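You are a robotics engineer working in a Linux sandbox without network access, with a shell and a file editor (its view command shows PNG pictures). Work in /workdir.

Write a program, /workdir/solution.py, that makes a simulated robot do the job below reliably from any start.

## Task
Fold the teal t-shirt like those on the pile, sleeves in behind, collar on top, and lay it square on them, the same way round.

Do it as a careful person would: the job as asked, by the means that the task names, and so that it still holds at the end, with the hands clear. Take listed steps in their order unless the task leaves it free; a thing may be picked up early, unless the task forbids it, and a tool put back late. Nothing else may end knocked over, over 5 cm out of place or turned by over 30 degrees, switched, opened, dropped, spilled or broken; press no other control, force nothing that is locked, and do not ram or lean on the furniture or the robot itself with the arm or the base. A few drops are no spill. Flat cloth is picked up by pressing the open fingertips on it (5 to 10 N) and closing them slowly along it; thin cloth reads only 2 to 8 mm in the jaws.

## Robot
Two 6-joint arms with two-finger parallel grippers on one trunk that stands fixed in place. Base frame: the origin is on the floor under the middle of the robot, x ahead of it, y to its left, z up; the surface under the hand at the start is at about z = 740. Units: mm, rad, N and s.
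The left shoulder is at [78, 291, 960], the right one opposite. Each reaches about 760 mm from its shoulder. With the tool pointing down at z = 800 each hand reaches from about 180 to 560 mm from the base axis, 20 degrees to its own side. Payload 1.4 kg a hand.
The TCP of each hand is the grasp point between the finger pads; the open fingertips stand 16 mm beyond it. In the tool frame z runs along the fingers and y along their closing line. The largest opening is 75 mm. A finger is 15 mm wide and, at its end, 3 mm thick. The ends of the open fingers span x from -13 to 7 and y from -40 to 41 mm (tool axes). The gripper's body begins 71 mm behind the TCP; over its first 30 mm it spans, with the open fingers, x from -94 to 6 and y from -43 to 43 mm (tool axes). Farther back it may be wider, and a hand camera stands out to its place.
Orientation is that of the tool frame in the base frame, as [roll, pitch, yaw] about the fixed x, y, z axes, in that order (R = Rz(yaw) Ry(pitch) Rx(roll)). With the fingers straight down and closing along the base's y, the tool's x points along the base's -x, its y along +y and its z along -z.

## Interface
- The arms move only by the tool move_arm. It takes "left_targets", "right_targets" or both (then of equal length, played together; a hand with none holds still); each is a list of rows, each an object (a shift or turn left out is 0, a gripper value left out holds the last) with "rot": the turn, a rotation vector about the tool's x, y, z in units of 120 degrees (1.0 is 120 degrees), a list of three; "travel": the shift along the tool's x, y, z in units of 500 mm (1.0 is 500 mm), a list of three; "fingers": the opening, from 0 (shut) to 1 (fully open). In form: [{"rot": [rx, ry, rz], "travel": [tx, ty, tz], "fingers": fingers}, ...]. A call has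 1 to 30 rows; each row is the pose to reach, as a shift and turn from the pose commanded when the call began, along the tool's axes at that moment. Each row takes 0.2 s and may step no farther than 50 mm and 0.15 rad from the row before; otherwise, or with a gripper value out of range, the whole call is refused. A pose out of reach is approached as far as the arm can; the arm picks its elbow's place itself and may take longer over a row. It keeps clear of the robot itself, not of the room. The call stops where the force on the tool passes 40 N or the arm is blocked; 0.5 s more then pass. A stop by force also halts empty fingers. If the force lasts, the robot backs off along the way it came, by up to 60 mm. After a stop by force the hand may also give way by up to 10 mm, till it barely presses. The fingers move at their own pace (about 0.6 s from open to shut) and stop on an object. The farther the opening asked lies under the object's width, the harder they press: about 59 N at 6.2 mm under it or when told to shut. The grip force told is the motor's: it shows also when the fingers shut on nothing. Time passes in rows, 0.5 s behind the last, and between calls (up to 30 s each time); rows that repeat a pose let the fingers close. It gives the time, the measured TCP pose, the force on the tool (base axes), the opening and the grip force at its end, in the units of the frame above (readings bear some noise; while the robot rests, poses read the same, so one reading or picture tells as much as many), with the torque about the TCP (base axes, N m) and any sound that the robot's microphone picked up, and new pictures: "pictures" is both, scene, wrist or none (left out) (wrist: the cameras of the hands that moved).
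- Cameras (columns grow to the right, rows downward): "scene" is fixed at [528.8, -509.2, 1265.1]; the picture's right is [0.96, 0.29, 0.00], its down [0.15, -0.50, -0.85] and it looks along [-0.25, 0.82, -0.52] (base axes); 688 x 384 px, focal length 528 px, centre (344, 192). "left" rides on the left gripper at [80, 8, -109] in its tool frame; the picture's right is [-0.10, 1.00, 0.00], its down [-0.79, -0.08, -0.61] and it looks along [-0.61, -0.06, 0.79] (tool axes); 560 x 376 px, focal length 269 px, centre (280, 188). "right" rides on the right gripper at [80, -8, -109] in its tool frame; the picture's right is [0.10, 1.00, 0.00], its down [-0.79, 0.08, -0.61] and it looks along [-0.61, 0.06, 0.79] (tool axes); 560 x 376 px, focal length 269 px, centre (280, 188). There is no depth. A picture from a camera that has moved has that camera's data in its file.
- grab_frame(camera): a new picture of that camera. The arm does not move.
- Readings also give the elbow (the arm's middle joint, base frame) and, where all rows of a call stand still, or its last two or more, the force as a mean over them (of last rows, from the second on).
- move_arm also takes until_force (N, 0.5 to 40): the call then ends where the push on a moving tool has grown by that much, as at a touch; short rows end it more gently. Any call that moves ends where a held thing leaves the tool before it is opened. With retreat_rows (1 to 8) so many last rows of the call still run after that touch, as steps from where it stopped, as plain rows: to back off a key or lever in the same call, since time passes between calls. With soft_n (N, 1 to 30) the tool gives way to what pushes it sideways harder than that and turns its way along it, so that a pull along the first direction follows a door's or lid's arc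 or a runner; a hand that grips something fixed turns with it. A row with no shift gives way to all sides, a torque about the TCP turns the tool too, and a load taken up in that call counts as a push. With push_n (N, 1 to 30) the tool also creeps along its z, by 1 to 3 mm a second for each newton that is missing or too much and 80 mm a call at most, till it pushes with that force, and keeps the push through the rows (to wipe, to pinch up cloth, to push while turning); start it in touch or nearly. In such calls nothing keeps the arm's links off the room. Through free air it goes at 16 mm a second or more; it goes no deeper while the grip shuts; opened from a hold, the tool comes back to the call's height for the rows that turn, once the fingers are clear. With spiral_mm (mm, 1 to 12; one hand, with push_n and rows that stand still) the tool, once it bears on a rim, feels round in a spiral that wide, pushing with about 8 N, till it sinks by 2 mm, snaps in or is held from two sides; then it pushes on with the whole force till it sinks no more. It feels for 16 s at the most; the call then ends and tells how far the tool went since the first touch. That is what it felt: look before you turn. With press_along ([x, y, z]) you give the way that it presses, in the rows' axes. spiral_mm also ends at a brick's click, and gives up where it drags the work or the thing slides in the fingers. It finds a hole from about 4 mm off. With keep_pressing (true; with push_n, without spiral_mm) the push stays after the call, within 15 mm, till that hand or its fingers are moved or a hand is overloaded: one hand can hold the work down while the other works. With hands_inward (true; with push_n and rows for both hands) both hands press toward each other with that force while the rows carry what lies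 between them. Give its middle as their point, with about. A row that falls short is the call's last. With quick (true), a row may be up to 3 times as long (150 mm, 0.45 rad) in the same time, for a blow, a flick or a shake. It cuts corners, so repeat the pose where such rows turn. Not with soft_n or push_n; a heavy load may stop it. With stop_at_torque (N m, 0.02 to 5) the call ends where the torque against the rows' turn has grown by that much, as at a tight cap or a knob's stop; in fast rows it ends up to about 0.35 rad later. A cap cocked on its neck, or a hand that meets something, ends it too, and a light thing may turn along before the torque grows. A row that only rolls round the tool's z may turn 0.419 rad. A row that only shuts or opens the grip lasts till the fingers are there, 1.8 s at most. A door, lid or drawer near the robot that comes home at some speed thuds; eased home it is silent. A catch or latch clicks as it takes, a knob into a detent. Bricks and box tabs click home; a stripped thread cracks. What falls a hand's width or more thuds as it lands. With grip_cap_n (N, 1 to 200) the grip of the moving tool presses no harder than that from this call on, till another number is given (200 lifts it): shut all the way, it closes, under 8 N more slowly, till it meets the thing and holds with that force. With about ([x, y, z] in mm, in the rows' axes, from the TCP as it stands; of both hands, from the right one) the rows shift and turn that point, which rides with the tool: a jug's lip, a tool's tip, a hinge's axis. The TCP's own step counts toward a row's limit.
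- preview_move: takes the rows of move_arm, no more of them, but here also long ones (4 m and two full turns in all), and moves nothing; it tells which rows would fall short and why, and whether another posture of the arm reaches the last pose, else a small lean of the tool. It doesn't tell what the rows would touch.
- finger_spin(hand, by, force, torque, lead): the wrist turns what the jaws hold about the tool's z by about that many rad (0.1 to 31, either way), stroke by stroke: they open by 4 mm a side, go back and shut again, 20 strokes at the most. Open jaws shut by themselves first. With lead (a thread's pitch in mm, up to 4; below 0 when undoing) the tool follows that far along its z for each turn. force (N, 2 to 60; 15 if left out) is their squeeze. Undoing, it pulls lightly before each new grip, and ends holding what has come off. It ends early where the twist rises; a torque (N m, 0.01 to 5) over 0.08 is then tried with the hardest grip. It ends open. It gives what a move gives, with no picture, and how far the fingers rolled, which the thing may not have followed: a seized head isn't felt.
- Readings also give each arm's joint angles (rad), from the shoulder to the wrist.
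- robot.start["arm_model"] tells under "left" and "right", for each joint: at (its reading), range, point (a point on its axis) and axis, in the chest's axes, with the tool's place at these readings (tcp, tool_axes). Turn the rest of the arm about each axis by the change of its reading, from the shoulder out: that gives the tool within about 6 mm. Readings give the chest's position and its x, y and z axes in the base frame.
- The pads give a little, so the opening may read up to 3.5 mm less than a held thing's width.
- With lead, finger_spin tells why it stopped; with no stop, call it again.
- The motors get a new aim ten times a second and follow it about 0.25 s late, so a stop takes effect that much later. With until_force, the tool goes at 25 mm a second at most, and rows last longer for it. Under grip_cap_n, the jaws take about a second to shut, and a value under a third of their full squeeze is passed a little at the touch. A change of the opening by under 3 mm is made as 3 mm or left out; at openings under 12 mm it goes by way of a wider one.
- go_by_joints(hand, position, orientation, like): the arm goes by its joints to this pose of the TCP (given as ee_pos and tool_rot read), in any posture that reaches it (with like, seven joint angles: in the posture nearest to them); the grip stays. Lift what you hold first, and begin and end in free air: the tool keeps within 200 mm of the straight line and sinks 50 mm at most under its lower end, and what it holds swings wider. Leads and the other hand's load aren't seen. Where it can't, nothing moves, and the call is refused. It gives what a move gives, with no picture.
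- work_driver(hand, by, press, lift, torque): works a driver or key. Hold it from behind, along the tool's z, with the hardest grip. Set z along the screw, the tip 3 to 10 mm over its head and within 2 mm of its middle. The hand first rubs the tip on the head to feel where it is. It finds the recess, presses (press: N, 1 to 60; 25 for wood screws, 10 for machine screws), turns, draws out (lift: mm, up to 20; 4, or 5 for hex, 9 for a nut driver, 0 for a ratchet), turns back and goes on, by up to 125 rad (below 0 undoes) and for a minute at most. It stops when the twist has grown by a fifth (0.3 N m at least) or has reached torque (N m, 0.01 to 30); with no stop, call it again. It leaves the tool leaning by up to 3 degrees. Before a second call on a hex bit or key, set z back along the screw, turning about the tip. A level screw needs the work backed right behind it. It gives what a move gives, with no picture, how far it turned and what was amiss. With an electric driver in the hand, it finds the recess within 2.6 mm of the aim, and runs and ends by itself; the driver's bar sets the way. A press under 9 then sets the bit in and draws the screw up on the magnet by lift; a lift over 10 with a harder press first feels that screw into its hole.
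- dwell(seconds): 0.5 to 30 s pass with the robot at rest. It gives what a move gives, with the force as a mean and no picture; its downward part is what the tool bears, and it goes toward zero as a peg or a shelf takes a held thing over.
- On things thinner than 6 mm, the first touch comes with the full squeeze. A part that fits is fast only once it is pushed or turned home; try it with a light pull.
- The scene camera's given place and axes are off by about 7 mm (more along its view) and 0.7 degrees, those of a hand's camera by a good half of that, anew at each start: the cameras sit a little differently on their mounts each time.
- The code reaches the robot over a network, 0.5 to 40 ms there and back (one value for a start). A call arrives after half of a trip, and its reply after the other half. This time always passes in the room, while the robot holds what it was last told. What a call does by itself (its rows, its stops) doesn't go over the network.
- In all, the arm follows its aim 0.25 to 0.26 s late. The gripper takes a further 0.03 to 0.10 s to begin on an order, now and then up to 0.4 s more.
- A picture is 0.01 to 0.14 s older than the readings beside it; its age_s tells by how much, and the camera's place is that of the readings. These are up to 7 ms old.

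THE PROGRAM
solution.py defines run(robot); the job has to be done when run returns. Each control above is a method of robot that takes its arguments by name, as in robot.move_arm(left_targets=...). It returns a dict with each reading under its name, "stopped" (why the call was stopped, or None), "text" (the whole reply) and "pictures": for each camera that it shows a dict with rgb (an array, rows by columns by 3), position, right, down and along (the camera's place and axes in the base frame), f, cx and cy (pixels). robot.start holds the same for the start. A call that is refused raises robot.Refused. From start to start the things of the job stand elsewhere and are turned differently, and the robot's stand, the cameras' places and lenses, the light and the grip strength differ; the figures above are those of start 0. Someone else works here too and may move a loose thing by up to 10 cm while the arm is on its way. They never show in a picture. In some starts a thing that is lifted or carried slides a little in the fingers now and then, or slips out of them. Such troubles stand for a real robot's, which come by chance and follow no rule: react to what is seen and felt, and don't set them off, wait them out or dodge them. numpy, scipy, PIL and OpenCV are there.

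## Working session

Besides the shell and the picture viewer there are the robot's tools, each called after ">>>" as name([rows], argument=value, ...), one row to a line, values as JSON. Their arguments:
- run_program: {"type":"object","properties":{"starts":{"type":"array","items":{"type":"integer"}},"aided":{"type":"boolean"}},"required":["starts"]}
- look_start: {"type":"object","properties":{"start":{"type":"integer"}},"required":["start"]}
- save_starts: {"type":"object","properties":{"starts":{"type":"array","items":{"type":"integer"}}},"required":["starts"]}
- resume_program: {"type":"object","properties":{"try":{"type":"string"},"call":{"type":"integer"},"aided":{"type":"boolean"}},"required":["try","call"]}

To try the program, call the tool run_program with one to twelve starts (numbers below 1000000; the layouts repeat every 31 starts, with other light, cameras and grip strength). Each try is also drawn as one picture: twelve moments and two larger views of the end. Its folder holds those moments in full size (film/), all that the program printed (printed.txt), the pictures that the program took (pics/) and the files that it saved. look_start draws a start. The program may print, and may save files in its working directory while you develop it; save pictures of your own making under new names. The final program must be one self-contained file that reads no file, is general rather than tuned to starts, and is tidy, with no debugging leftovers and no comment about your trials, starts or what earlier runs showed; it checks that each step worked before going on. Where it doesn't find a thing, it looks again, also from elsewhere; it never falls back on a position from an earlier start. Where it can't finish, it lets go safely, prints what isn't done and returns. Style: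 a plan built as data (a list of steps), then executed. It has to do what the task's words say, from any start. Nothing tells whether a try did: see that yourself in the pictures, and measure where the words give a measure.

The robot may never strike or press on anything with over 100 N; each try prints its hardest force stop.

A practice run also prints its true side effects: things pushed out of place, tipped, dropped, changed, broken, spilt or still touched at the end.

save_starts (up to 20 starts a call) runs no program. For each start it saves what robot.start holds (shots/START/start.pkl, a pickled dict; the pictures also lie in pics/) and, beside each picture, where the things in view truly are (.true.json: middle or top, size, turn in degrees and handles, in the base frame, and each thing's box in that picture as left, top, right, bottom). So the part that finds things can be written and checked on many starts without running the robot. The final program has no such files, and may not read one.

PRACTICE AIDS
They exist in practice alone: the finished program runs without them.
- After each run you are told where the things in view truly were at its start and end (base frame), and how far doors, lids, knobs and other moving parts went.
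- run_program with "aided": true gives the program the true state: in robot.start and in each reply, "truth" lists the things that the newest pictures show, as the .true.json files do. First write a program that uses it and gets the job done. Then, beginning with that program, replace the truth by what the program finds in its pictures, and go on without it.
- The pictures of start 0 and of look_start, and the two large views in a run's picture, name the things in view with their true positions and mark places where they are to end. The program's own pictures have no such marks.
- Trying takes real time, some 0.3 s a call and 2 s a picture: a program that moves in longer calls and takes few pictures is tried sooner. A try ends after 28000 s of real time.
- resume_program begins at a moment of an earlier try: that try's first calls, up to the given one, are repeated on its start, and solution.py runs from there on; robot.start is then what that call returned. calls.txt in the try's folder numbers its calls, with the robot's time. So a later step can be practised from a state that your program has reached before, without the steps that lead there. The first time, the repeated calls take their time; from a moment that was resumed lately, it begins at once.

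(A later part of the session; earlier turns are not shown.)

```bash
cd /workdir; cat p1_arm.py p3_move.py
```

```text
"""Fold a t-shirt like those on the pile and lay it square on them.

The shirt lies face up. Each fold is made by pinching the fold line with both hands, lifting it and
laying it down over the hanging flap, which so ends up behind. The right hand then takes the folded
shirt by its right edge and draws it onto the pile.

Units are mm and degrees. A hand's pose is [x, y, z, yaw, tilt, roll]: the place of its fingertips,
its heading, and how far the fingers lean toward that heading and to the left of it.
On a shirt, u runs from the hem to the collar and v from its middle line to the left.
"""
from collections import namedtuple

import cv2
import numpy as np
from scipy.optimize import least_squares
from scipy.spatial.transform import Rotation

TABLE = 740.0
UP = np.array([0.0, 0.0, 1.0])
HANDS = ('left', 'right')


class Trouble(Exception):
    """A step did not work and can't be put right."""


# ---------------------------------------------------------------- geometry

def toward(angle):
    return np.array([np.cos(np.radians(angle)), np.sin(np.radians(angle)), 0.0])


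def bearing(vector):
    return np.degrees(np.arctan2(vector[1], vector[0]))


def wrap(angle):
    return (angle + 180) % 360 - 180


def turn(rotation_vector):
    return Rotation.from_rotvec(np.radians(rotation_vector)).as_matrix()


def turn_between(start, end):
    return np.degrees(Rotation.from_matrix(end @ start.T).as_rotvec())


class Frame(namedtuple('Frame', 'x y angle')):
    """Axes u and v that lie on the table."""

    def at(self, u, v=0.0, height=0.0):
        return np.array([self.x, self.y, TABLE + height]) + u * toward(self.angle) + v * toward(self.angle + 90)

    def axes(self):
        return np.array([toward(self.angle)[:2], toward(self.angle + 90)[:2]])

    def to_world(self, points):
        return np.asarray(points) @ self.axes() + [self.x, self.y]

    def to_local(self, points):
        return (np.asarray(points)[..., :2] - [self.x, self.y]) @ self.axes().T


# ---------------------------------------------------------------- the arms' build

ARM_BASE = {'left': np.array([60.0, 300.0, 960.0]), 'right': np.array([60.0, -300.0, 960.0])}
UPPER_ARM, FOREARM, ELBOW_KINK, WRIST_LINK = 264.0, 252.2, 0.24, 74.0
FINGERTIP = np.array([-3.0, 0.0, 16.0])
WRIST = np.array([-44.0, 0.0, -166.4])
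CAMERA = np.array([80.0, 0.0, -109.0])
FINGERS_DOWN = np.diag([-1.0, 1.0, -1.0])
# Balls that cover an arm: link (tool, wrist, forearm, upper arm), centre in the link's axes, radius.
BALLS = np.array([
    [0, -4, 37, 1, 22], [0, -4, -37, 1, 22], [0, -81, 52, -60, 26], [0, -81, -52, -60, 26],
    [0, -1, 59, -54, 19], [0, -1, -59, -54, 19], [0, -43, 0, -155, 43], [0, 90, 0, -121, 21],
    [1, -3, 0, -9, 46], [1, -66, 0, -4, 49], [1, -2, 0, -69, 61],
    [2, -8, 0, 221, 55], [2, -24, 0, 163, 46], [2, -51, 0, 25, 93], [3, 3, 0, 172, 55]], float)
HAND_BALLS = 11
CLEARANCE = 15.0


def pose_at(point, yaw, tilt=0.0, roll=0.0):
    return np.r_[point, yaw, tilt, roll].astype(float)


def raised(poses, height):
    return {hand: pose + np.r_[height * UP, 0, 0, 0] for hand, pose in poses.items()}


def apart(poses, distance):
    """The poses shifted each to its hand's own side."""
    return {hand: pose + [0, np.sign(ARM_BASE[hand][1]) * distance, 0, 0, 0, 0] for hand, pose in poses.items()}


def tool_of(pose):
    """The TCP and the tool's axes for a pose."""
    axes = Rotation.from_euler('ZXY', [pose[3], pose[5], -pose[4]], degrees=True).as_matrix() @ FINGERS_DOWN
    return pose[:3] - axes @ FINGERTIP, axes


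def pose_of(tcp, axes):
    yaw, roll, pitch = Rotation.from_matrix(axes @ FINGERS_DOWN).as_euler('ZXY', degrees=True)
    return pose_at(tcp + axes @ FINGERTIP, yaw, -pitch, roll)


class Posture:
    """How an arm stands when its tool is at a given place."""

    def __init__(self, hand, tcp, axes):
        wrist, base = tcp + axes @ WRIST, ARM_BASE[hand]
        out = toward(bearing(wrist - base))
        across = np.array([-out[1], out[0], 0.0])

        def link(origin, lean):
            sin, cos = np.sin(lean), np.cos(lean)
            return np.array([out * cos - UP * sin, across, out * sin + UP * cos, origin]).T

        pitch = np.arctan2(axes[:, 2] @ out, axes[2, 2]) % (2 * np.pi)
        last = link(wrist, pitch)
        shoulder, knuckle = base + 20 * out, wrist - WRIST_LINK * last[:, 2]
        span = knuckle - shoulder
        length = np.linalg.norm(span)
        bend = np.arccos(np.clip((length ** 2 - UPPER_ARM ** 2 - FOREARM ** 2) / (2 * UPPER_ARM * FOREARM), -1, 1))
        lean = np.arctan2(span @ out, span[2]) - np.arctan2(FOREARM * np.sin(bend), UPPER_ARM + FOREARM * np.cos(bend))
        upper = link(shoulder, lean)
        elbow = shoulder + UPPER_ARM * upper[:, 2]
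        spin = np.arctan2(np.linalg.det([last[:, 0], axes[:, 0], axes[:, 2]]), last[:, 0] @ axes[:, 0])
        self.links = np.array([np.c_[axes, tcp], last, link(elbow, lean + bend), upper])
        self.joints = [(UP, base), (across, shoulder), (across, elbow), (across, knuckle),
                       (last[:, 0], wrist), (axes[:, 2], wrist)]
        self.slack = min(UPPER_ARM + FOREARM - length, 200 * min(
            lean + 1.5, 3.05 - bend - ELBOW_KINK, 1.536 - abs(pitch - lean - bend - ELBOW_KINK),
            1.53 - abs(np.arcsin(axes[:, 2] @ across)), 2.06 - abs(spin)))

    def balls(self):
        return np.einsum('kij,kj->ki', self.links[BALLS[:, 0].astype(int)], np.c_[BALLS[:, 1:4], np.ones(len(BALLS))])


def clearances(poses):
    """Room left to the joints' ends, the trunk, the table and the other arm."""
    room, balls, radius = [], [], BALLS[:, 4]
    for hand, pose in poses.items():
        posture = Posture(hand, *tool_of(pose))
        balls.append(posture.balls())
        x, y, z = balls[-1][:HAND_BALLS].T
        outside = np.c_[x - 154, abs(y) - 427, z - 854]
        beam = np.linalg.norm(np.maximum(outside, 0), axis=1) + np.minimum(outside.max(1), 0)
        column = np.linalg.norm([x - 44, abs(y) - 300, np.maximum(z - 968, 0)], axis=0) - 63
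        room += [posture.slack, (np.minimum(beam, column) - radius[:HAND_BALLS]).min(),
                 (z - radius[:HAND_BALLS])[2:].min() - TABLE + 40]
    if len(balls) == 2:
        room.append((np.linalg.norm(balls[0][:, None] - balls[1], axis=-1) - radius - radius[:, None]).min() + 11)
    return np.array(room)


def make_room(poses, others, shift=False, guess=None, level=False):
    """The nearest poses that leave room, and the change made.

    The hands are turned; with shift they are also moved, and with level they keep their roll."""
    hands = list(poses)
    wanted = np.array([poses[hand] for hand in hands])
    first = 0 if shift else 3
    weights = np.tile([0.03, 0.03, 0.03, 0.2, 0.1, 3.0 if level else 0.15][first:], len(hands))

    def changed(change):
        return dict(zip(hands, wanted + np.pad(change.reshape(len(hands), -1), ((0, 0), (first, 0)))))

    def lack(change):
        return np.minimum(clearances({**others, **changed(change)}) - CLEARANCE, 0)

    change = np.zeros(len(weights))
    if lack(change).any():
        offset = 5.0  # keeps the solver's first steps from being tiny
        change = least_squares(lambda x: np.r_[weights * (x - offset), lack(x - offset)],
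                               (change if guess is None else guess) + offset,
                               xtol=1e-3, ftol=1e-3, max_nfev=30).x - offset
    return changed(change), change


# ---------------------------------------------------------------- how far the readings are off

SEAT_SHIFT, SEAT_TURN = 2.6, 0.2


def _swing(axis, pivot, point):
    return np.r_[np.radians(np.cross(axis, point - pivot)), axis]


def _slide(direction):
    return np.r_[direction, 0.0, 0.0, 0.0]


def error_modes(hand, tcp, axes, point, camera=False):
    """Ways in which an arm differs from its readings, each at its usual size.

    A column tells how a point that rides on the tool shifts and turns. The first is the arm's flex
    under its own weight; then come offsets of the joints and the base, slow drifts across the table,
    and the seat of the camera."""
    joints = Posture(hand, tcp, axes).joints
    home = ARM_BASE[hand] + [420.0, 0.0, -170.0]
    home_joints = Posture(hand, home, FINGERS_DOWN).joints

    def flex(index, load):
        axis, pivot = joints[index]
        return _swing(axis, pivot, point) * (np.cross(UP, load - pivot) @ axis) / 300

    mass = tcp - 100 * axes[:, 2]
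    modes = [0.56 * flex(1, joints[2][1]) + 0.33 * flex(2, mass) + 1.08 * flex(3, mass) + 2.34 * flex(4, mass)
             + _swing(np.array([0.0, -0.5, 0.0]), ARM_BASE[hand], point) + _slide([2.0, 0.0, -2.0])]
    modes += [0.35 * flex(3, mass), 0.5 * flex(4, mass)]
    for size, joint, at_home in zip((0.4, 0.4, 0.3, 2.2, 2.0, 2.0), joints, home_joints):
        modes.append(size * (_swing(*joint, point) - _slide(_swing(*at_home, home)[:3])))
    for axis in np.eye(3):
        modes += [3 * _slide(axis), 0.3 * _swing(axis, ARM_BASE[hand], point), 0.3 * _swing(axis, tcp, point)]
        for distance in (tcp - [420.0, 0.0, 950.0]) / 200:
            modes += [0.12 * distance * _swing(axis, tcp, point), 1.2 * distance * _slide(axis)]
    modes += [camera * SEAT_SHIFT * _slide(axis) for axis in axes.T]
    modes += [camera * SEAT_TURN * _swing(axis, point, point) for axis in axes.T]
    return np.array(modes).T


MODES = 42
SCENE_MODES = np.diag([5.0, 5.0, 5.0, 0.45, 0.45, 0.45])
UNKNOWNS = {'left': slice(0, MODES), 'right': slice(MODES, 2 * MODES), 'scene': slice(2 * MODES, 2 * MODES + 6)}


class Calibration:
    """A Gaussian belief about the errors of both arms and of the scene camera."""

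    def __init__(self):
        self.mean = np.zeros(2 * MODES + 6)
        self.precision = np.eye(len(self.mean))
        for flex in (0, MODES):
            self.mean[flex], self.precision[flex, flex] = 1.0, 50.0

    def observe(self, jacobian, values, noise):
        self.precision = self.precision + jacobian.T @ jacobian / noise ** 2
        self.mean = self.mean + np.linalg.solve(self.precision, jacobian.T @ (values - jacobian @ self.mean) / noise ** 2)

    def adjust(self, hand, pose, sign):
        """The true pose for one that is read (sign 1), or the reading for a true one (sign -1)."""
        tcp, axes = tool_of(pose)
        error = sign * error_modes(hand, tcp, axes, tcp) @ self.mean[UNKNOWNS[hand]]
        return pose_of(tcp + error[:3], turn(error[3:]) @ axes)


# ---------------------------------------------------------------- moving

ROW_SHIFT, ROW_TURN, ROWS_PER_CALL = 49.0, 8.45, 30
HOVER, FULL_GAP = 22.0, 75.0


class Arms:
    """Moves the hands through true poses, allowing for the arms' errors and for how they trail."""

    def __init__(self, robot):
        self.robot, self.reply = robot, robot.start
        self.calibration = Calibration()
        self.command = {hand: self.reading(hand) for hand in HANDS}
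        self.lag = {hand: np.zeros(6) for hand in HANDS}

    def reading(self, hand):
        return pose_of(*read_tool(self.reply, hand))

    def pose(self, hand):
        return self.calibration.adjust(hand, self.reading(hand), 1)

    def gap(self, hand):
        return self.reply[hand + '_finger_gap']

    def views(self):
        return [View(name, self.reply) for name in self.reply.get('pictures') or {}]

    def trim(self, hands):
        """Takes the hands' present lag behind their command into the moves that follow."""
        for hand in hands:
            self.lag[hand] = self.reading(hand) - self.command[hand]

    def others(self, hands):
        return {hand: pose for hand, pose in self.command.items() if hand not in hands}

    def move(self, *keys, step=25.0, shift=False, level=False, hold=0, **options):
        """Goes through the keys, each a pose for the same hands. Tells whether it got to the last."""
        hands = list(keys[0])
        others, change = self.others(hands), None
        path, last = [{hand: self.command[hand] for hand in hands}], self.command
        for key in keys:
            key = {hand: self.calibration.adjust(hand, key[hand], -1) - self.lag[hand] for hand in hands}
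            key = make_room(key, others, shift, level=level)[0]
            ways = np.array([key[hand] - last[hand] for hand in hands])
            count = int(max(np.linalg.norm(ways[:, :3], axis=1).max() / step, np.linalg.norm(ways[:, 3:], axis=1).max() / 7.5)) + 1
            for share in np.arange(1, count + 1) / count:
                poses = {hand: last[hand] + share * way for hand, way in zip(hands, ways)}
                poses, change = make_room(poses, others, shift, change, level)
                path += split_step(path[-1], poses)
            last = key
        return self.play(path[1:] + path[-1:] * hold, **options)

    def grip(self, hands, opening, **options):
        return self.play([{hand: self.command[hand] for hand in hands}], fingers=opening, **options)

    def play(self, path, fingers=None, pictures=None, **options):
        for first in range(0, len(path), ROWS_PER_CALL):
            part = path[first:first + ROWS_PER_CALL]
            call = {hand + '_targets': [row(self.command[hand], poses[hand], fingers) for poses in part] for hand in part[0]}
            if pictures and first + ROWS_PER_CALL >= len(path):
                call['pictures'] = pictures
            self.reply = self.robot.move_arm(**call, **options)
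            if self.reply['stopped'] or 'out of reach' in self.reply['text']:
                self.command.update({hand: self.reading(hand) for hand in part[0]})
                return False
            self.command.update(part[-1])
        return True

    def travel(self, *keys, **options):
        """A move through free air, which may give way to the robot itself."""
        for hand in keys[0]:
            self.lag[hand] = np.zeros(6)
        return self.move(*keys, step=45.0, shift=True, **options)

    def set_down(self, poses, depth):
        """Presses the fingertips on these places by aiming so deep below them."""
        self.move(raised(poses, HOVER), step=14.0, level=True, hold=1)
        self.trim(poses)
        return self.move(raised(poses, -depth), step=14.0, level=True, hold=1)

    def let_go(self, hands, back=30.0, rise=90.0):
        """Opens the fingers a little and draws them out of the cloth along their length."""
        self.grip(hands, min(1.0, max(0.3, *(self.gap(hand) / FULL_GAP for hand in hands))))
        drawn = {}
        for hand in hands:
            pose = self.calibration.adjust(hand, self.command[hand] + self.lag[hand], 1)
            drawn[hand] = pose - np.r_[back * tool_of(pose)[1][:, 2], 0, 0, 0]
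        self.move(drawn, step=20.0)
        self.move(raised(drawn, rise), step=40.0, shift=True)


def row(start, pose, fingers):
    (origin, axes), (tcp, turned) = tool_of(start), tool_of(pose)
    target = {'travel': ((tcp - origin) @ axes / 500).tolist(), 'rot': (turn_between(axes, turned) @ axes / 120).tolist()}
    return target if fingers is None else {**target, 'fingers': float(fingers)}


def split_step(start, end):
    """The poses from start to end in steps that one row may take."""
    size = 0.0
    for hand in end:
        (origin, axes), (tcp, turned) = tool_of(start[hand]), tool_of(end[hand])
        size = max(size, np.linalg.norm(tcp - origin) / ROW_SHIFT, np.linalg.norm(turn_between(axes, turned)) / ROW_TURN)
    count = 1 if size < 1 else int(1.2 * size) + 1
    return [{hand: start[hand] + (end[hand] - start[hand]) * (index + 1) / count for hand in end} for index in range(count)]


def viewpoint(spot, yaw, distance=300.0, height=380.0):
    """The pose from which a hand's camera has a spot in the part of its picture that the fingers leave free."""
    pose = pose_at(np.zeros(3), yaw, np.degrees(np.arctan2(distance, height)) - 19)
    camera = np.r_[spot[:2], TABLE + height] - distance * toward(yaw)
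    pose[:3] = camera - tool_of(pose)[1] @ (CAMERA - FINGERTIP)
    return pose
```

```bash
cd /workdir; cat p4_job.py
```

```text
# ---------------------------------------------------------------- finding and holding the shirt

WORK_SPOT, PILE_SPOT = np.array([450.0, 0.0]), np.array([410.0, -420.0])
GOOD_MATCH = 0.6
TRIES = 4
EMPTY_GAP = 0.6

# How to pinch: the opening to begin with, how deep under the table to aim, the least gap of a good hold.
Pinch = namedtuple('Pinch', 'opening depth least')


class Job:
    """What is known of the shirt and the pile, and the ways to look at them and to take hold."""

    def __init__(self, robot):
        self.arms = Arms(robot)
        self.shirt, self.pile = Shape(FLAT, Frame(*(WORK_SPOT - [200.0, 0.0]), 10.0)), None
        self.flat_views, self.earlier_calibration = [], self.arms.calibration

    def views_from(self, poses):
        if not self.arms.travel(poses, fingers=1, hold=1, pictures='both'):
            self.arms.grip(poses, 1, pictures='both')
        return self.arms.views()

    def look(self, spot, yaw=60.0, distance=300.0, height=380.0):
        """Views of a spot from both hands, one at each side of it."""
        return self.views_from({'left': viewpoint(spot, -yaw, distance, height),
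                                'right': viewpoint(spot, yaw, distance, height)})

    def look_right(self, spot, aside, distance=220.0, height=380.0):
        """Views of a spot that only the right hand gets near."""
        yaw = bearing(spot[:2] - ARM_BASE['right'][:2]) + aside
        return self.views_from({'right': viewpoint(spot, yaw, distance, height)})

    def locate(self, views, guess, others):
        """The best fit of a shape, begun where it is expected and at each flower that isn't another shape's."""
        calibration, frames = self.arms.calibration, [guess.frame]
        taken = [shape.marks()[0] for shape in others]
        for view in views:
            for _, frame in view.flowers(calibration, guess.lay.print_height):
                flower = frame.at(FLOWER_U)[:2]
                if all(np.linalg.norm(flower - other) > 60 for other in taken):
                    frames.append(frame)
                    taken.append(flower)
        fits = [fit_shape(views, guess.moved_to(frame), calibration, others)[0] for frame in frames]
        return max(fits, key=lambda shape: shape.match * shape.plausible())

    def spots_shirt(self, views, guess):
        """Whether these views show the shirt lying that way; if so it is updated. Flat, it also calibrates the arms."""
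        others = [self.pile] if self.pile and guess.lay != ON_PILE else []
        found = self.locate(views, guess, others)
        if found.match < GOOD_MATCH or not found.plausible():
            return False
        if found.lay == FLAT:
            if np.linalg.norm(found.outline() - guess.outline(), axis=1).max() > 25:
                self.forget_views()
            self.flat_views += views
            found, self.arms.calibration = fit_shape(self.flat_views, found, self.earlier_calibration, others)
        self.shirt = found
        return True

    def forget_views(self):
        self.flat_views, self.earlier_calibration = [], self.arms.calibration

    def finds_shirt(self, guess):
        """Looks for the shirt where it is expected, and from elsewhere if it doesn't show there."""
        self.forget_views()
        spot, views = guess.middle(), []
        if guess.lay == ON_PILE:
            for aside in (-35, 55, 10):
                views += self.look_right(spot, aside, 220, 420)
            return self.spots_shirt(views, guess)
        for spot, yaw, height in ((spot, 60, 380), (spot, 25, 400), (WORK_SPOT, 45, 430)):
            views += self.look(spot, yaw, height=height)
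            if self.spots_shirt(views, guess):
                return True
        return False

    def look_again(self, guess):
        if not self.finds_shirt(guess):
            raise Trouble("the shirt doesn't lie as it should")

    def undisturbed(self, views):
        """Whether close views still show the shirt where it was."""
        shirt, calibration = self.shirt, self.arms.calibration
        if not edges_in_place(views, shirt, calibration, [self.pile]):
            return False
        return self.spots_shirt(views, shirt) if shirt.lay == FLAT else flower_in_place(views, shirt, calibration)

    def press(self, places, opening, depth):
        """Presses the fingertips on the cloth at the poses that places() gives for the shirt as it lies."""
        arms = self.arms

        def targets():
            poses = raised(places(self.shirt), -depth)
            return raised(make_room(poses, arms.others(poses), level=True)[0], depth)

        def aloft(poses):
            return apart(raised(poses, 130), 110 * (len(poses) - 1))

        confirmed = False
        for _ in range(TRIES):
            poses = targets()
            arms.travel(aloft(poses), raised(poses, 100), fingers=opening)
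            arms.move(raised(poses, 2 * HOVER), step=40.0, level=True, hold=1, pictures='wrist')
            if self.undisturbed(arms.views()) or confirmed:
                poses = targets()
                arms.trim(poses)
                if arms.set_down(poses, depth):
                    return poses
            arms.travel(raised(poses, 110), aloft(poses))
            before = self.shirt.marks()
            self.look_again(self.shirt)
            confirmed = np.linalg.norm(self.shirt.marks() - before, axis=1).max() < 10
        raise Trouble("the hands can't be set down on the cloth")

    def pinch(self, places, how):
        """Presses and closes the fingers. A hand that holds too little cloth tries again a little aside and deeper."""
        arms = self.arms
        for _ in range(2):
            poses = slack = self.press(places, how.opening, how.depth)
            for attempt, aside in enumerate((5.0, -3.0, 9.0, None)):
                arms.grip(slack, 0)
                slack = {hand: pose for hand, pose in poses.items() if arms.gap(hand) < how.least}
                if not slack:
                    return poses
                if aside is None:
                    break
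                arms.grip(slack, how.opening)
                slack = {hand: pose + np.r_[aside * toward(pose[3]), 0, 0, 0] for hand, pose in slack.items()}
                arms.set_down(slack, how.depth + 2 * attempt + 2)
            arms.let_go(poses)
            self.look_again(self.shirt)
        raise Trouble('the fingers get no hold on the cloth')

    def carry(self, keys, step, **options):
        """Moves with cloth in the jaws, and tells whether that went through with the cloth still there."""
        self.arms.move(*keys, step=step, fingers=0, **options)
        return not self.arms.reply['stopped'] and all(self.arms.gap(hand) > EMPTY_GAP for hand in keys[0])

    def release(self, hands, **options):
        """Lets go; a hand that still holds the cloth up lowers it first."""
        poses = {hand: self.arms.pose(hand) for hand in hands if EMPTY_GAP < self.arms.gap(hand) < 15}
        lowered = {hand: np.r_[pose[:2], TABLE + 65, pose[3:]] for hand, pose in poses.items() if pose[2] > TABLE + 75}
        if lowered:
            self.arms.move(lowered, step=15.0)
        self.arms.let_go(hands, **options)

    def perform(self, action):
        """Runs an action, which may tell how the shirt should lie after it. While it lies as before, tries again."""
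        for _ in range(TRIES):
            expected = action(self)
            if expected is None or (expected is not self.shirt and self.finds_shirt(expected)):
                return
            self.look_again(self.shirt)
        raise Trouble('the shirt stays as it was')


# ---------------------------------------------------------------- the steps

def find_shirt(job):
    views = job.arms.views()
    for yaw, distance, height in ((30, 300, 400), (70, 280, 360)):
        views += job.look(WORK_SPOT, yaw, distance, height)
    seat_cameras(job.arms.calibration, views)
    if not job.spots_shirt(views, job.shirt):
        job.look_again(job.shirt)
    job.spots_shirt(job.look(job.shirt.frame.at(280), 65, 260, 310), job.shirt)


def find_pile(job):
    """Looks for the pile with the right hand, then takes it in from two sides."""
    guess = job.pile or Shape(PILE, Frame(*(PILE_SPOT - [FLOWER_U, 0.0]), 0.0))
    middle = guess.middle()
    for spot in (middle, middle + [0, -130], middle + [100, 60], middle + [-100, 0]):
        guess = job.locate(job.look_right(spot, 10, 270, 420), guess, [job.shirt])
        if guess.match < GOOD_MATCH:
            continue
        guess = job.locate(job.look_right(guess.middle(), -35) + job.look_right(guess.middle(), 55), guess, [job.shirt])
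        if guess.match > GOOD_MATCH:
            job.pile = guess
            return
    raise Trouble("the pile can't be seen")


HEM_X, DRAG_U, DRAG_V, SKEW = 228.0, 25.0, 120.0, 10.0


def draw_near(job):
    """Drags the shirt by its hem until the fold lines are within reach.

    One that lies askew is dragged by its farther corner alone, which also sets it straighter."""
    def hem(shirt, pull=0.0, height=0.0):
        frame = shirt.frame
        return {hand: pose_at(frame.at(DRAG_U, side * DRAG_V, height) - [pull, 0, 0], frame.angle)
                for hand, side in zip(HANDS, SIDES) if side * frame.angle < SKEW}

    def way():
        return np.mean([pose[0] for pose in hem(job.shirt).values()]) - HEM_X - DRAG_U

    for _ in range(TRIES):
        if way() < 25:
            return
        job.press(hem, 0.3, 9)
        shirt, pull = job.shirt, max(way(), 0) + 8
        job.arms.move(hem(shirt, pull, -9), step=12.0, level=True, hold=1)
        job.arms.move(hem(shirt, pull - 8, 30), hem(shirt, pull - 20, 110), step=30.0)
        job.look_again(shirt.moved_to(shirt.frame._replace(x=shirt.frame.x - pull)))
    if way() > 50:
        raise Trouble("the shirt doesn't follow the hands")


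# Where a side's fold line is pinched, as u and v at the hem and at the shoulder. The first crease rolls
# outward while the second is made. The lower half is folded narrower, so that the upper half covers it.
FIRST_LINE, SECOND_LINE = ((30.0, 81.0), (392.0, 82.0)), ((30.0, 82.0), (392.0, 89.0))
ROLL_LEFT = 3.0
SIDE_PINCH = Pinch(0.55, 18.0, 1.9)
# The way of that line: inward, height, roll.
SIDE_UP = ((15, 70, 0), (70, 150, 0), (150, 190, 0))
SIDE_DOWN = ((150, 160, 12), (60, 75, 25), (10, 40, 25))
SIDE_OUT = ((0, 30, 25), (-15, 8, 25))


def fold_side(job, side, line, landing):
    """Lifts a fold line until the flap hangs, and lays it down outward over the flap in the frame landing() gives."""
    (hem_u, hem_v), (shoulder_u, shoulder_v) = line
    far, near = HANDS[::side]

    def hands(frame, inward=0.0, height=0.0, roll=0.0, stretch=3.0, tilt=20.0):
        shoulder = frame.at(shoulder_u + stretch, side * (shoulder_v - inward) - ROLL_LEFT, height)
        hem = frame.at(hem_u - stretch, side * (hem_v - inward) - ROLL_LEFT, height)
        return {far: pose_at(shoulder, frame.angle, tilt, -side * roll), near: pose_at(hem, frame.angle, -8, -side * roll / 2)}

    tilt = job.pinch(lambda shirt: hands(shirt.frame, stretch=0), SIDE_PINCH)[far][4]
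    start, end = job.shirt.frame, landing(job.shirt.frame)
    up, down, out = ([hands(frame, *key, tilt=tilt) for key in keys]
                     for frame, keys in ((start, SIDE_UP), (start, SIDE_DOWN), (end, SIDE_OUT)))
    if job.carry(up, 30.0, hold=2):
        job.carry(down + out, 22.0, hold=1)
    job.release(HANDS)
    return Shape(ONE_SIDE[side] if job.shirt.lay == FLAT else STRIP, end)


def fold_first_side(job):
    """Folds the side behind that leaves both folds within easy reach, and sets the shirt straight in laying it down."""
    def landing(frame, side):
        return Frame(HEM_X, side * max(0, *(side * frame.at(u)[1] for u, _ in FIRST_LINE)), 0.0)

    def reach(frame, side, v):
        return np.linalg.norm((frame.at(FIRST_LINE[1][0], side * v) - ARM_BASE[HANDS[::side][0]])[:2])

    def strain(side):
        end = landing(job.shirt.frame, side)
        return max(reach(job.shirt.frame, side, 80), reach(end, -side, 60)) + abs(end.y) / 4

    side = min(SIDES, key=strain)
    return fold_side(job, side, FIRST_LINE, lambda start: landing(start, side))


def fold_second_side(job):
    return fold_side(job, -job.shirt.lay.folded[0], SECOND_LINE, lambda start: start)


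HALF_PINCH, HALF_SHARE, HALF_SLANT = Pinch(0.62, 15.0, 3.0), 0.452, 2.0
# The way of the pinched middle line: ahead, height, roll.
HALF_UP = ((8, 50, 0), (30, 95, 0), (75, 138, 0), (135, 160, 0))
HALF_OVER = ((-25, 165, 10), (-65, 142, 15))
HALF_DOWN = ((-105, 90, 20), (-128, 40, 30), (-140, 14, 30))


def fold_in_half(job):
    """Lifts the strip's middle, carries it ahead, then draws it back over the lower half, which turns under."""
    def hands(shirt, ahead=0.0, height=0.0, roll=0.0, inset=17.0):
        box, length, width = shirt.box()
        u = length * (HALF_SHARE - 0.5) + ahead
        return {hand: pose_at(box.at(u + side * HALF_SLANT, side * (width / 2 - inset), height), box.angle - 90 * side, 35, side * roll)
                for hand, side in zip(HANDS, SIDES)}

    job.pinch(hands, HALF_PINCH)
    strip = job.shirt
    for keys, step, hold in ((HALF_UP, 30.0, 1), (HALF_OVER, 35.0, 0), (HALF_DOWN, 25.0, 1)):
        if not job.carry([hands(strip, *key, inset=14) for key in keys], step, hold=hold):
            break
    job.release(HANDS)
    return Shape(BUNDLE, Frame(*strip.frame.at(HALF_DOWN[-1][0] - 15)[:2], strip.frame.angle))


TOW_PINCH, TOW_U, TOW_INSET = Pinch(0.65, 15.0, 3.5), 3.0, 14.0
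TOW_GIVE = np.array([3.0, 6.0])
TOW_HEADING, TOW_HEIGHT, TRAIL, TURN_RADIUS, LAST_RUN = -84.0, 135.0, 110.0, 50.0, 190.0
PILE_TOP = 42.0
# The way onto the pile in stages: how far short of the end, how high over the pile.
LAY_DOWN = (((170, 103), (125, 118), (88, 124)), ((55, 86), (26, 50), (9, 27)), ((0, 12),))
LEFT_PARK = pose_at([520.0, 230.0, 950.0], -90, 35)


def towing(point, heading, height, tilt, roll):
    return {'right': pose_at(np.r_[point[:2], TABLE + height], heading - TOW_HEADING, tilt, roll)}


def tow_path(start, heading, end, last_heading):
    """Places and headings of the towing hand: a turn, a straight, and a turn into line with the end.

    The part of the shirt that lies on the table follows the hand like a trailer."""
    run = np.clip((end - start) @ toward(last_heading) - 60, 60, LAST_RUN)
    tail, staging = start - TRAIL * toward(heading), end - (TRAIL + run) * toward(last_heading)

    def arc(tail, first, last):
        radius = np.sign(last - first) * TURN_RADIUS
        centre = tail + radius * toward(first + 90)
        angles = np.linspace(first, last, int(abs(last - first) / 12) + 2)
        return [(centre - radius * toward(angle + 90), angle) for angle in angles]

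    course = bearing(staging - tail)
    for _ in range(5):
        tails = arc(tail, heading, course)
        course = bearing(staging - tails[-1][0])
    cut = TURN_RADIUS * np.tan(np.radians(abs(last_heading - course) / 2))
    tails += arc(staging - cut * toward(course), course, last_heading)
    return [(tail + TRAIL * toward(angle), angle) for tail, angle in tails[1:]]


def pile_moved(job):
    """Whether the towing hand's view, helped by the free hand's, shows the pile at a new place; if so it is updated."""
    views, calibration = job.arms.views(), job.arms.calibration
    if not flower_in_place(views, job.pile, calibration):
        views += job.views_from({'left': viewpoint(job.pile.middle(), -90, 520, 300)})
        found = job.locate(views, job.pile, [])
        if flower_in_place(views, found, calibration) and not flower_in_place(views, job.pile, calibration):
            job.pile = found
            return True
    return False


def lay_on_pile(job):
    """Tows the folded shirt by the middle of its right edge to beside the pile, and from there onto it.

    The hand leans from the start as far as it has to at the pile, so that it doesn't twist the shirt."""
    def edge(shirt):
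        box, _, width = shirt.box()
        return box.at(TOW_U, TOW_INSET - width / 2), box.angle + TOW_HEADING

    def goal():
        box = job.pile.box()[0]
        return box.at(*held), box.angle + TOW_HEADING

    def tow(point, heading):
        keys = [towing(*place, TOW_HEIGHT, *lean) for place in tow_path(point, heading, *goal())]
        return job.carry(keys, 25.0, pictures='wrist')

    arms = job.arms
    arms.travel({'left': LEFT_PARK}, fingers=1)
    lean = make_room(towing(*edge(job.pile), PILE_TOP + 30, 0, 20), {})[0]['right'][4:]
    job.pinch(lambda shirt: towing(*edge(shirt), 4, lean[0], 10), TOW_PINCH)
    box, hand = job.shirt.box()[0], arms.pose('right')
    held, heading = box.to_local(hand) - TOW_GIVE, box.angle + TOW_HEADING
    start = box.at(*held)
    carried = job.carry([towing(hand, heading, 45, *lean), towing(start, heading, TOW_HEIGHT, *lean)], 20.0)
    carried = carried and tow(start, heading)
    heading = goal()[1]
    if carried and pile_moved(job):
        carried = tow(np.r_[arms.pose('right')[:2], TABLE], heading)
    end, heading = goal()
    for stage, step in zip(LAY_DOWN, (20.0, 15.0, 10.0)):
        keys = [towing(end - short * toward(heading), heading, PILE_TOP + height, *lean) for short, height in stage]
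        carried = carried and job.carry(keys, step)
        arms.trim(['right'])
    arrived = np.linalg.norm(arms.pose('right')[:2] - end[:2]) < 60
    job.release(['right'], back=40.0, rise=80.0)
    return Shape(ON_PILE, job.pile.frame) if arrived else job.shirt


def check_result(job):
    """Compares the shirt's outline and heading with the pile's."""
    box, length, width = job.pile.box()
    overhang = (abs(box.to_local(job.shirt.outline())) - [length / 2, width / 2]).max()
    if overhang > 35 or abs(wrap(job.shirt.box()[0].angle - box.angle)) > 12:
        raise Trouble("the shirt doesn't lie square on the pile")


PLAN = [
    ('find the shirt', find_shirt),
    ('find the pile', find_pile),
    ('draw the shirt within reach', draw_near),
    ('fold the first side and sleeve behind', fold_first_side),
    ('fold the second side and sleeve behind', fold_second_side),
    ('fold the lower half behind', fold_in_half),
    ('see where the pile is now', find_pile),
    ('lay the shirt on the pile', lay_on_pile),
    ('have it square on the pile', check_result),
]


def execute(job, plan):
    for index, (_, action) in enumerate(plan):
        try:
            job.perform(action)
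        except (Trouble, job.arms.robot.Refused) as trouble:
            job.release(HANDS)
            print(f"Stopped, as {trouble}. Not done: {'; '.join(name for name, _ in plan[index:])}.")
            return


def run(robot):
    execute(Job(robot), PLAN)
```

```bash
cd /workdir; cat p2_eye.py
```

```text
# ---------------------------------------------------------------- pictures

FLOWER_U, FLOWER_AREA = 323.6, 3950.0
LEAF = np.array([-54.6, -11.0])
FINGER_ENDS = np.array([[5.2, -39.4, 16.0], [5.2, 39.4, 16.0]])


class View:
    """One picture, reduced to the cloth's edges against the wood and to the colours of its print."""

    def __init__(self, name, reply):
        picture = reply['pictures'][name]
        self.name = name
        self.place = np.array(picture['position'], float)
        self.axes = Rotation.from_matrix(np.array([picture[key] for key in ('right', 'down', 'along')]).T).as_matrix()
        self.focal, self.centre = picture['f'], np.array([picture['cx'], picture['cy']])
        self.modes = SCENE_MODES if name == 'scene' else error_modes(name, *read_tool(reply, name), self.place, True)
        red, green, blue = cv2.GaussianBlur(picture['rgb'].astype('f4'), (0, 0), 1.0).transpose(2, 0, 1)
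        self._find_edges(red, green, blue)
        self._find_print(red, green, blue)
        self.fingertips = None
        if name != 'scene' and reply[name + '_finger_gap'] > 74:
            self.fingertips = self._find_fingertips(picture['rgb'], *read_tool(reply, name))

    def _rays(self, pixels):
        return np.c_[(pixels + 0.5 - self.centre) / self.focal, np.ones(len(pixels))]

    def _find_edges(self, red, green, blue):
        cool = (green + blue) / 2 - red
        share = 2 * cool / (red + green + blue + 15)
        teal = (share > 0.2) & (green > 0.8 * blue) & (blue > 0.7 * green)
        wood = (share < -0.14) & (green > 1.08 * blue) & (red > green)
        rims = cv2.findContours((cool > 0).astype('u1'), cv2.RETR_LIST, cv2.CHAIN_APPROX_NONE)[0]
        pixels = np.vstack([np.zeros((0, 2), int)] + [rim[::3, 0] for rim in rims if len(rim) > 40])
        pixels = pixels[((pixels > 4) & (pixels < np.array(cool.shape[::-1]) - 5)).all(1)]

        def sample(image, at):
            return image[np.rint(at[:, 1]).astype(int), np.rint(at[:, 0]).astype(int)]

        slope = np.stack([sample(part, pixels) for part in np.gradient(cool)[::-1]], 1)
        steep = np.linalg.norm(slope, axis=1) + 1e-6
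        inward = slope / steep[:, None]
        good = sample(teal, pixels + 4 * inward) & sample(wood, pixels - 4 * inward) & (steep > 2)
        pixels = pixels - inward * np.clip(sample(cool, pixels) / steep, 0, 1.5)[:, None]
        self.edge_rays = self._rays(pixels[good])
        outward = np.c_[-inward[good], (inward[good] * self.edge_rays[:, :2]).sum(1)]
        self.edge_normals = outward / np.linalg.norm(outward, axis=1)[:, None]

    def _find_print(self, red, green, blue):
        total = red + green + blue + 15
        pink = ((red - green) / total > 0.015) & ((blue - green) / total > -0.02)
        pink = cv2.morphologyEx(pink.astype('u1'), cv2.MORPH_OPEN, np.ones((3, 3)))
        leafy = ((green - blue) / total > 0.045) & ((green - red) / total > -0.012) & (red > 0.95 * blue)
        grey = np.ptp([red, green, blue], axis=0) < 0.09 * total
        self.blooms, self.prints = [], []
        for rim in cv2.findContours(pink, cv2.RETR_EXTERNAL, cv2.CHAIN_APPROX_NONE)[0]:
            if len(rim) < 40:
                continue
            self.blooms.append(self._rays(rim[:, 0]))
            bloom = cv2.drawContours(np.zeros_like(pink), [rim], 0, 1, -1)
            light = np.median(green[bloom > 0])
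            reach = cv2.distanceTransform(1 - bloom, cv2.DIST_L2, 3) < 0.4 * np.ptp(rim[:, 0], axis=0).max()
            labels = cv2.connectedComponents((leafy & (green > 0.7 * light)).astype('u1'))[1]
            near = labels[reach & (labels > 0)]
            if not len(near):
                continue
            leaf = labels == np.bincount(near).argmax()
            around = cv2.dilate(bloom | leaf, np.ones((9, 9))) > 0
            border = around[[0, -1]].any() or around[:, [0, -1]].any()
            if not border and (around & grey & (green < 0.55 * light)).sum() < 5:
                self.prints.append((self.blooms[-1], self._rays(np.argwhere(leaf)[:, ::-1])))

    def _find_fingertips(self, rgb, tcp, axes):
        """Where the open fingers' ends seem to lie in the tool's x and y, or None."""
        seat, into_tool, found = (self.place - tcp) @ axes, axes.T @ self.axes, []
        for end in FINGER_ENDS:
            ray = (end - seat) @ into_tool
            left, top = np.rint(ray[:2] / ray[2] * self.focal + self.centre).astype(int) - 24
            window = cv2.resize(rgb[top:top + 49, left:left + 49].astype('f4'), None, fx=3, fy=3)
            colour = np.ptp(cv2.GaussianBlur(window, (0, 0), 1.5), axis=2)
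            grey = cv2.morphologyEx((colour < 0.55 * np.median(colour[:40])).astype('u1'), cv2.MORPH_OPEN, np.ones((7, 7)))
            count, labels, sizes, _ = cv2.connectedComponentsWithStats(grey)
            if count < 2:
                return None
            rows, columns = np.nonzero(labels == 1 + sizes[1:, cv2.CC_STAT_AREA].argmax())
            apex = (np.array([[columns[rows < rows.min() + 6].mean(), rows.min()]]) - 1) / 3 + [left, top]
            ray = into_tool @ self._rays(apex)[0]
            found.append(seat[:2] + ray[:2] * (end[2] - seat[2]) / ray[2])
        return np.array(found)

    def corrected(self, calibration):
        return self.moved(self.modes @ calibration.mean[UNKNOWNS[self.name]])

    def moved(self, error):
        return self.place + error[:3], turn(error[3:]) @ self.axes

    def flowers(self, calibration, height):
        """The flowers that show whole, taken to lie at this height: their rays and the frames they stand for."""
        place, axes = self.corrected(calibration)
        found = []
        for rim, leaf in self.prints:
            bloom = cv2.moments(cast(place, rim @ axes.T, TABLE + height)[0].astype('f4'))
            if not 0.6 < bloom['m00'] / FLOWER_AREA < 1.5:
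                continue
            middle = np.array([bloom['m10'], bloom['m01']]) / bloom['m00']
            points, depth = cast(place, leaf @ axes.T, TABLE + height)
            leaf = np.average(points, axis=0, weights=depth ** 3)
            if not 0.8 < np.linalg.norm(leaf - middle) / np.linalg.norm(LEAF) < 1.2:
                continue
            rays = (np.c_[[middle, leaf], [TABLE + height] * 2] - place) @ axes
            angle = wrap(bearing(leaf - middle) - bearing(LEAF))
            found.append((rays / rays[:, 2:], Frame(*(middle - FLOWER_U * toward(angle)[:2]), angle)))
        return found


def seat_cameras(calibration, views):
    """Learns how the hands' cameras sit from where they show the fingertips."""
    for hand in HANDS:
        seen = [view.fingertips for view in views if view.name == hand and view.fingertips is not None]
        if len(seen) < 3:
            continue
        rays = np.repeat(FINGER_ENDS - CAMERA, 2, 0)
        shifts = np.c_[np.tile(np.eye(2), (2, 1)), -rays[range(4), [0, 1, 0, 1]] / rays[:, 2]]
        jacobian = np.zeros((4, len(calibration.mean)))
        jacobian[:, UNKNOWNS[hand]][:, -6:] = np.c_[SEAT_SHIFT * shifts, SEAT_TURN * np.radians(np.cross(rays, shifts))]
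        calibration.observe(jacobian, (FINGER_ENDS[:, :2] - np.median(seen, axis=0)).ravel(), 0.8)


def read_tool(reply, hand):
    return np.array(reply[hand + '_ee_pos'], float), Rotation.from_euler('xyz', reply[hand + '_tool_rot']).as_matrix()


def cast(place, rays, level):
    """Where rays from a place meet a level, and their depth there."""
    depth = (level - place[2]) / np.minimum(rays[:, 2], -1e-3)
    return place[:2] + depth[:, None] * rays[:, :2], depth


# ---------------------------------------------------------------- the shirt's shape

BODY_HALF, CREASE = 166.5, 90.0
SLEEVE = [(262.6, 166.3), (247.3, 203.5), (335.7, 260.0), (345.7, 250.6), (401.7, 152.4)]
COLLAR = [(436.5, 66.0), (449.6, 53.0), (441.0, 41.0), (435.5, 20.0)]
NECK_U, COLLAR_U, SHOULDER_SLOPE = 434.0, 446.0, 0.403
SIDES = LEFT, RIGHT = 1, -1

# How the shirt lies: which sides are folded behind, the u of its near end, how thick it is, how round its
# edges are, how high its print lies, and how far its near end and its print may be from where they are expected.
Lay = namedtuple('Lay', 'folded end thickness radius print_height end_doubt print_doubt')
FLAT = Lay((), 0.0, 4.0, 2.0, 4.0, 0.1, 6.0)
ONE_SIDE = {side: Lay((side,), 0.0, 10.0, 5.0, 14.0, 6.0, 4.0) for side in SIDES}
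STRIP = Lay(SIDES, 4.0, 16.0, 8.0, 22.0, 8.0, 3.0)
BUNDLE = Lay(SIDES, 208.0, 26.0, 11.0, 30.0, 20.0, 3.0)
PILE = Lay(SIDES, 217.0, 36.0, 8.0, 36.0, 8.0, 3.0)
ON_PILE = Lay(SIDES, 212.0, 66.0, 11.0, 72.0, 5.0, 2.0)


class Shape:
    """A shirt's outline on the table.

    Its numbers are the frame of the hem's middle and, for the left and the right side, the u of the
    near end and the crease's distance from the middle line at the near end and at the shoulder."""

    def __init__(self, lay, frame):
        self.lay = lay
        self.numbers = np.r_[frame, [lay.end, CREASE, CREASE] * 2].astype(float)
        self.match = 0.0

    def with_numbers(self, numbers):
        shape = Shape(self.lay, self.frame)
        shape.numbers = np.array(numbers)
        return shape

    def moved_to(self, frame):
        return self.with_numbers(np.r_[frame, self.numbers[3:]])

    @property
    def frame(self):
        return Frame(*self.numbers[:3])

    def side(self, side):
        return self.numbers[3:6] if side == LEFT else self.numbers[6:9]

    def crease(self, side, u):
        end, near, far = self.side(side)
        return near + (far - near) * (u - end) / (428.0 - end)

    def outline(self):
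        """Its corners, clockwise from the near left one."""
        halves = []
        for side in SIDES:
            end, near, far = self.side(side)
            if side in self.lay.folded:
                corners = [(end, near), (COLLAR[0][0] - SHOULDER_SLOPE * (far - COLLAR[0][1]), far)]
            else:
                corners = [(end, BODY_HALF)] + SLEEVE
            halves.append(np.array(corners + COLLAR) * [1, side])
        return self.frame.to_world(np.vstack([halves[0], [(NECK_U, 0.0)], halves[1][::-1]]))

    def marks(self):
        return self.frame.to_world([(FLOWER_U, 0.0), LEAF + (FLOWER_U, 0.0)])

    def middle(self):
        return self.frame.at((self.lay.end + COLLAR_U) / 2)[:2]

    def doubt(self):
        return np.r_[200.0, 200.0, 30.0, np.tile([self.lay.end_doubt, 20.0, 20.0], 2)]

    def plausible(self):
        """Whether its creases and its near end are about where this way of lying has them."""
        ends = [self.side(side)[0] - self.lay.end for side in SIDES]
        creases = [self.side(side)[1:].mean() - CREASE for side in self.lay.folded]
        return np.abs(ends + creases).max() < 45

    def box(self):
        """The frame at the middle of a shirt with both sides folded, along its creases; its length and width."""
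        (left_end, left_near, left_far), (right_end, right_near, right_far) = self.side(LEFT), self.side(RIGHT)
        near = self.frame.at((left_end + right_end) / 2, (left_near - right_near) / 2)
        far = self.frame.at(COLLAR_U, (left_far - right_far) / 2)
        width = (left_near + left_far + right_near + right_far) / 2
        return Frame(*(near + far)[:2] / 2, bearing(far - near)), np.linalg.norm(far - near), width


def edge_points(view, place, axes, lay):
    """A view's edges as points of the outline, allowing for its thickness and roundness."""
    rays, normals = view.edge_rays @ axes.T, view.edge_normals @ axes.T
    level = TABLE + np.where(normals[:, 2] > 0, lay.thickness - lay.radius, lay.radius) + lay.radius * normals[:, 2]
    points, depth = cast(place, rays, level)
    flat = np.linalg.norm(normals[:, :2], axis=1)[:, None]
    return points + normals[:, :2] / flat * lay.radius * (1 - flat), normals[:, :2] / flat, rays, depth


def nearest_edges(points, facing, outline):
    """For each point the nearest edge that faces the same way: its index, the place on it, its normal, the distance."""
    steps = np.roll(outline, -1, 0) - outline
    lengths = np.linalg.norm(steps, axis=1) + 1e-9
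    normals = np.c_[-steps[:, 1], steps[:, 0]] / lengths[:, None]
    offsets = points[:, None] - outline
    along = np.clip((offsets * steps).sum(2) / lengths ** 2, 0, 1)
    distance = np.linalg.norm(offsets - along[..., None] * steps, axis=2) + 1e3 * (facing @ normals.T < 0.6)
    edge, each = distance.argmin(1), np.arange(len(points))
    return edge, along[each, edge], normals[edge], distance[each, edge]


def fit_shape(views, guess, calibration, others):
    """Fits a shape, and the cameras' errors with it, to the views. Gives the shape and the new calibration.

    Edges that belong to the other shapes are left out. The shape's match is the share of the edges
    near it that lie on its outline."""
    count, shared = len(guess.numbers), len(calibration.mean)
    own = np.tile([0.7, 0.7, 0.7, 0.15, 0.15, 0.15], len(views))
    start = np.r_[guess.numbers, calibration.mean, 0 * own]
    prior = np.diag(np.r_[guess.doubt(), np.ones(shared), own] ** -2.0)
    belief = slice(count, count + shared)
    prior[belief, belief] = calibration.precision
    state, lay = start.copy(), guess.lay
    flowers = [view.flowers(calibration, lay.print_height) for view in views]
    usable = [clear_of(view, calibration, others) for view in views]
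    for scale in (30, 20, 12, 8, 5, 3, 3, 2, 2, 2):
        shape = guess.with_numbers(state[:count])
        outline, marks = shape.outline(), shape.marks()
        nudged = [shape.with_numbers(shape.numbers + 0.01 * step) for step in np.eye(count)]
        outline_slope = np.stack([other.outline() - outline for other in nudged], -1) / 0.01
        marks_slope = np.stack([other.marks() - marks for other in nudged], -1) / 0.01
        hessian, gradient, gaps = prior.copy(), prior @ (state - start), []
        for index, view in enumerate(views):
            columns = np.r_[np.arange(shared)[UNKNOWNS[view.name]] + count, count + shared + 6 * index + np.arange(6)]
            modes = np.c_[view.modes, np.eye(6)]
            place, axes = view.moved(modes @ state[columns])
            points, facing, rays, depth = (part[usable[index]] for part in edge_points(view, place, axes, lay))
            edge, along, normals, gap = nearest_edges(points, facing, outline)
            gaps.append(gap)
            misses = ((points - outline[edge]) * normals).sum(1)
            along = along[:, None, None]
            slopes = (1 - along) * outline_slope[edge] + along * np.roll(outline_slope, -1, 0)[edge]
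            noise = np.hypot(1.5 * depth / view.focal * np.linalg.norm(rays, axis=1) / -rays[:, 2], 2 + lay.radius / 2)
            weights = (gap < max(3 * scale, 15)) / (noise ** 2 * (1 + (gap / max(scale, lay.radius / 2)) ** 2))
            for flower, frame in flowers[index]:
                if np.linalg.norm(frame.at(FLOWER_U)[:2] - marks[0]) < 70:
                    flower = np.repeat(flower @ axes.T, 2, 0)
                    seen, far = cast(place, flower, TABLE + lay.print_height)
                    rays, depth = np.r_[rays, flower], np.r_[depth, far]
                    normals, misses = np.r_[normals, np.eye(2), np.eye(2)], np.r_[misses, (seen[::2] - marks).ravel()]
                    slopes = np.r_[slopes, np.repeat(marks_slope, 2, 0)]
                    weights = np.r_[weights, [lay.print_doubt ** -2.0] * 4]
            shifts = np.c_[normals, -(normals * rays[:, :2]).sum(1) / rays[:, 2]]
            by_camera = np.c_[shifts, np.radians(np.cross(depth[:, None] * rays, shifts))]
            jacobian = np.c_[-np.einsum('ni,nik->nk', normals, slopes), by_camera @ modes]
            columns = np.r_[np.arange(count), columns]
            hessian[np.ix_(columns, columns)] += jacobian.T @ (weights[:, None] * jacobian)
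            gradient[columns] += jacobian.T @ (weights * misses)
        state -= np.linalg.solve(hessian, gradient)
    shape, gaps = guess.with_numbers(state[:count]), np.concatenate(gaps)
    shape.match = (gaps < 6 + lay.radius / 2).sum() / ((gaps < 120).sum() + 10)
    learned = Calibration()
    learned.mean, learned.precision = state[belief], np.linalg.inv(np.linalg.inv(hessian)[belief, belief])
    return shape, learned


def clear_of(view, calibration, shapes):
    """Which of a view's edges are near enough to use and belong to none of these shapes."""
    place, axes = view.corrected(calibration)
    rays = view.edge_rays @ axes.T
    clear = rays[:, 2] < -0.3 * np.linalg.norm(rays, axis=1)
    for shape in shapes:
        points, facing = edge_points(view, place, axes, shape.lay)[:2]
        clear &= nearest_edges(points, facing, shape.outline())[3] > 18
    return clear


def edges_in_place(views, shape, calibration, others):
    """Whether most of the edges in these views lie on the shape's outline."""
    gaps = []
    for view in views:
        clear = clear_of(view, calibration, others)
        points, facing = edge_points(view, *view.corrected(calibration), shape.lay)[:2]
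        gaps += list(nearest_edges(points[clear], facing[clear], shape.outline())[3])
    return len(gaps) > 30 and np.median(gaps) < 12


def flower_in_place(views, shape, calibration):
    """Whether one of these views shows a good part of the shape's flower where it should be."""
    for view in views:
        place, axes = view.corrected(calibration)
        for rays in view.blooms:
            rim = cast(place, rays @ axes.T, TABLE + shape.lay.print_height)[0]
            large = cv2.contourArea(rim.astype('f4')) > 0.3 * FLOWER_AREA
            if large and np.linalg.norm(rim - shape.marks()[0], axis=1).max() < 64:
                return True
    return False
```

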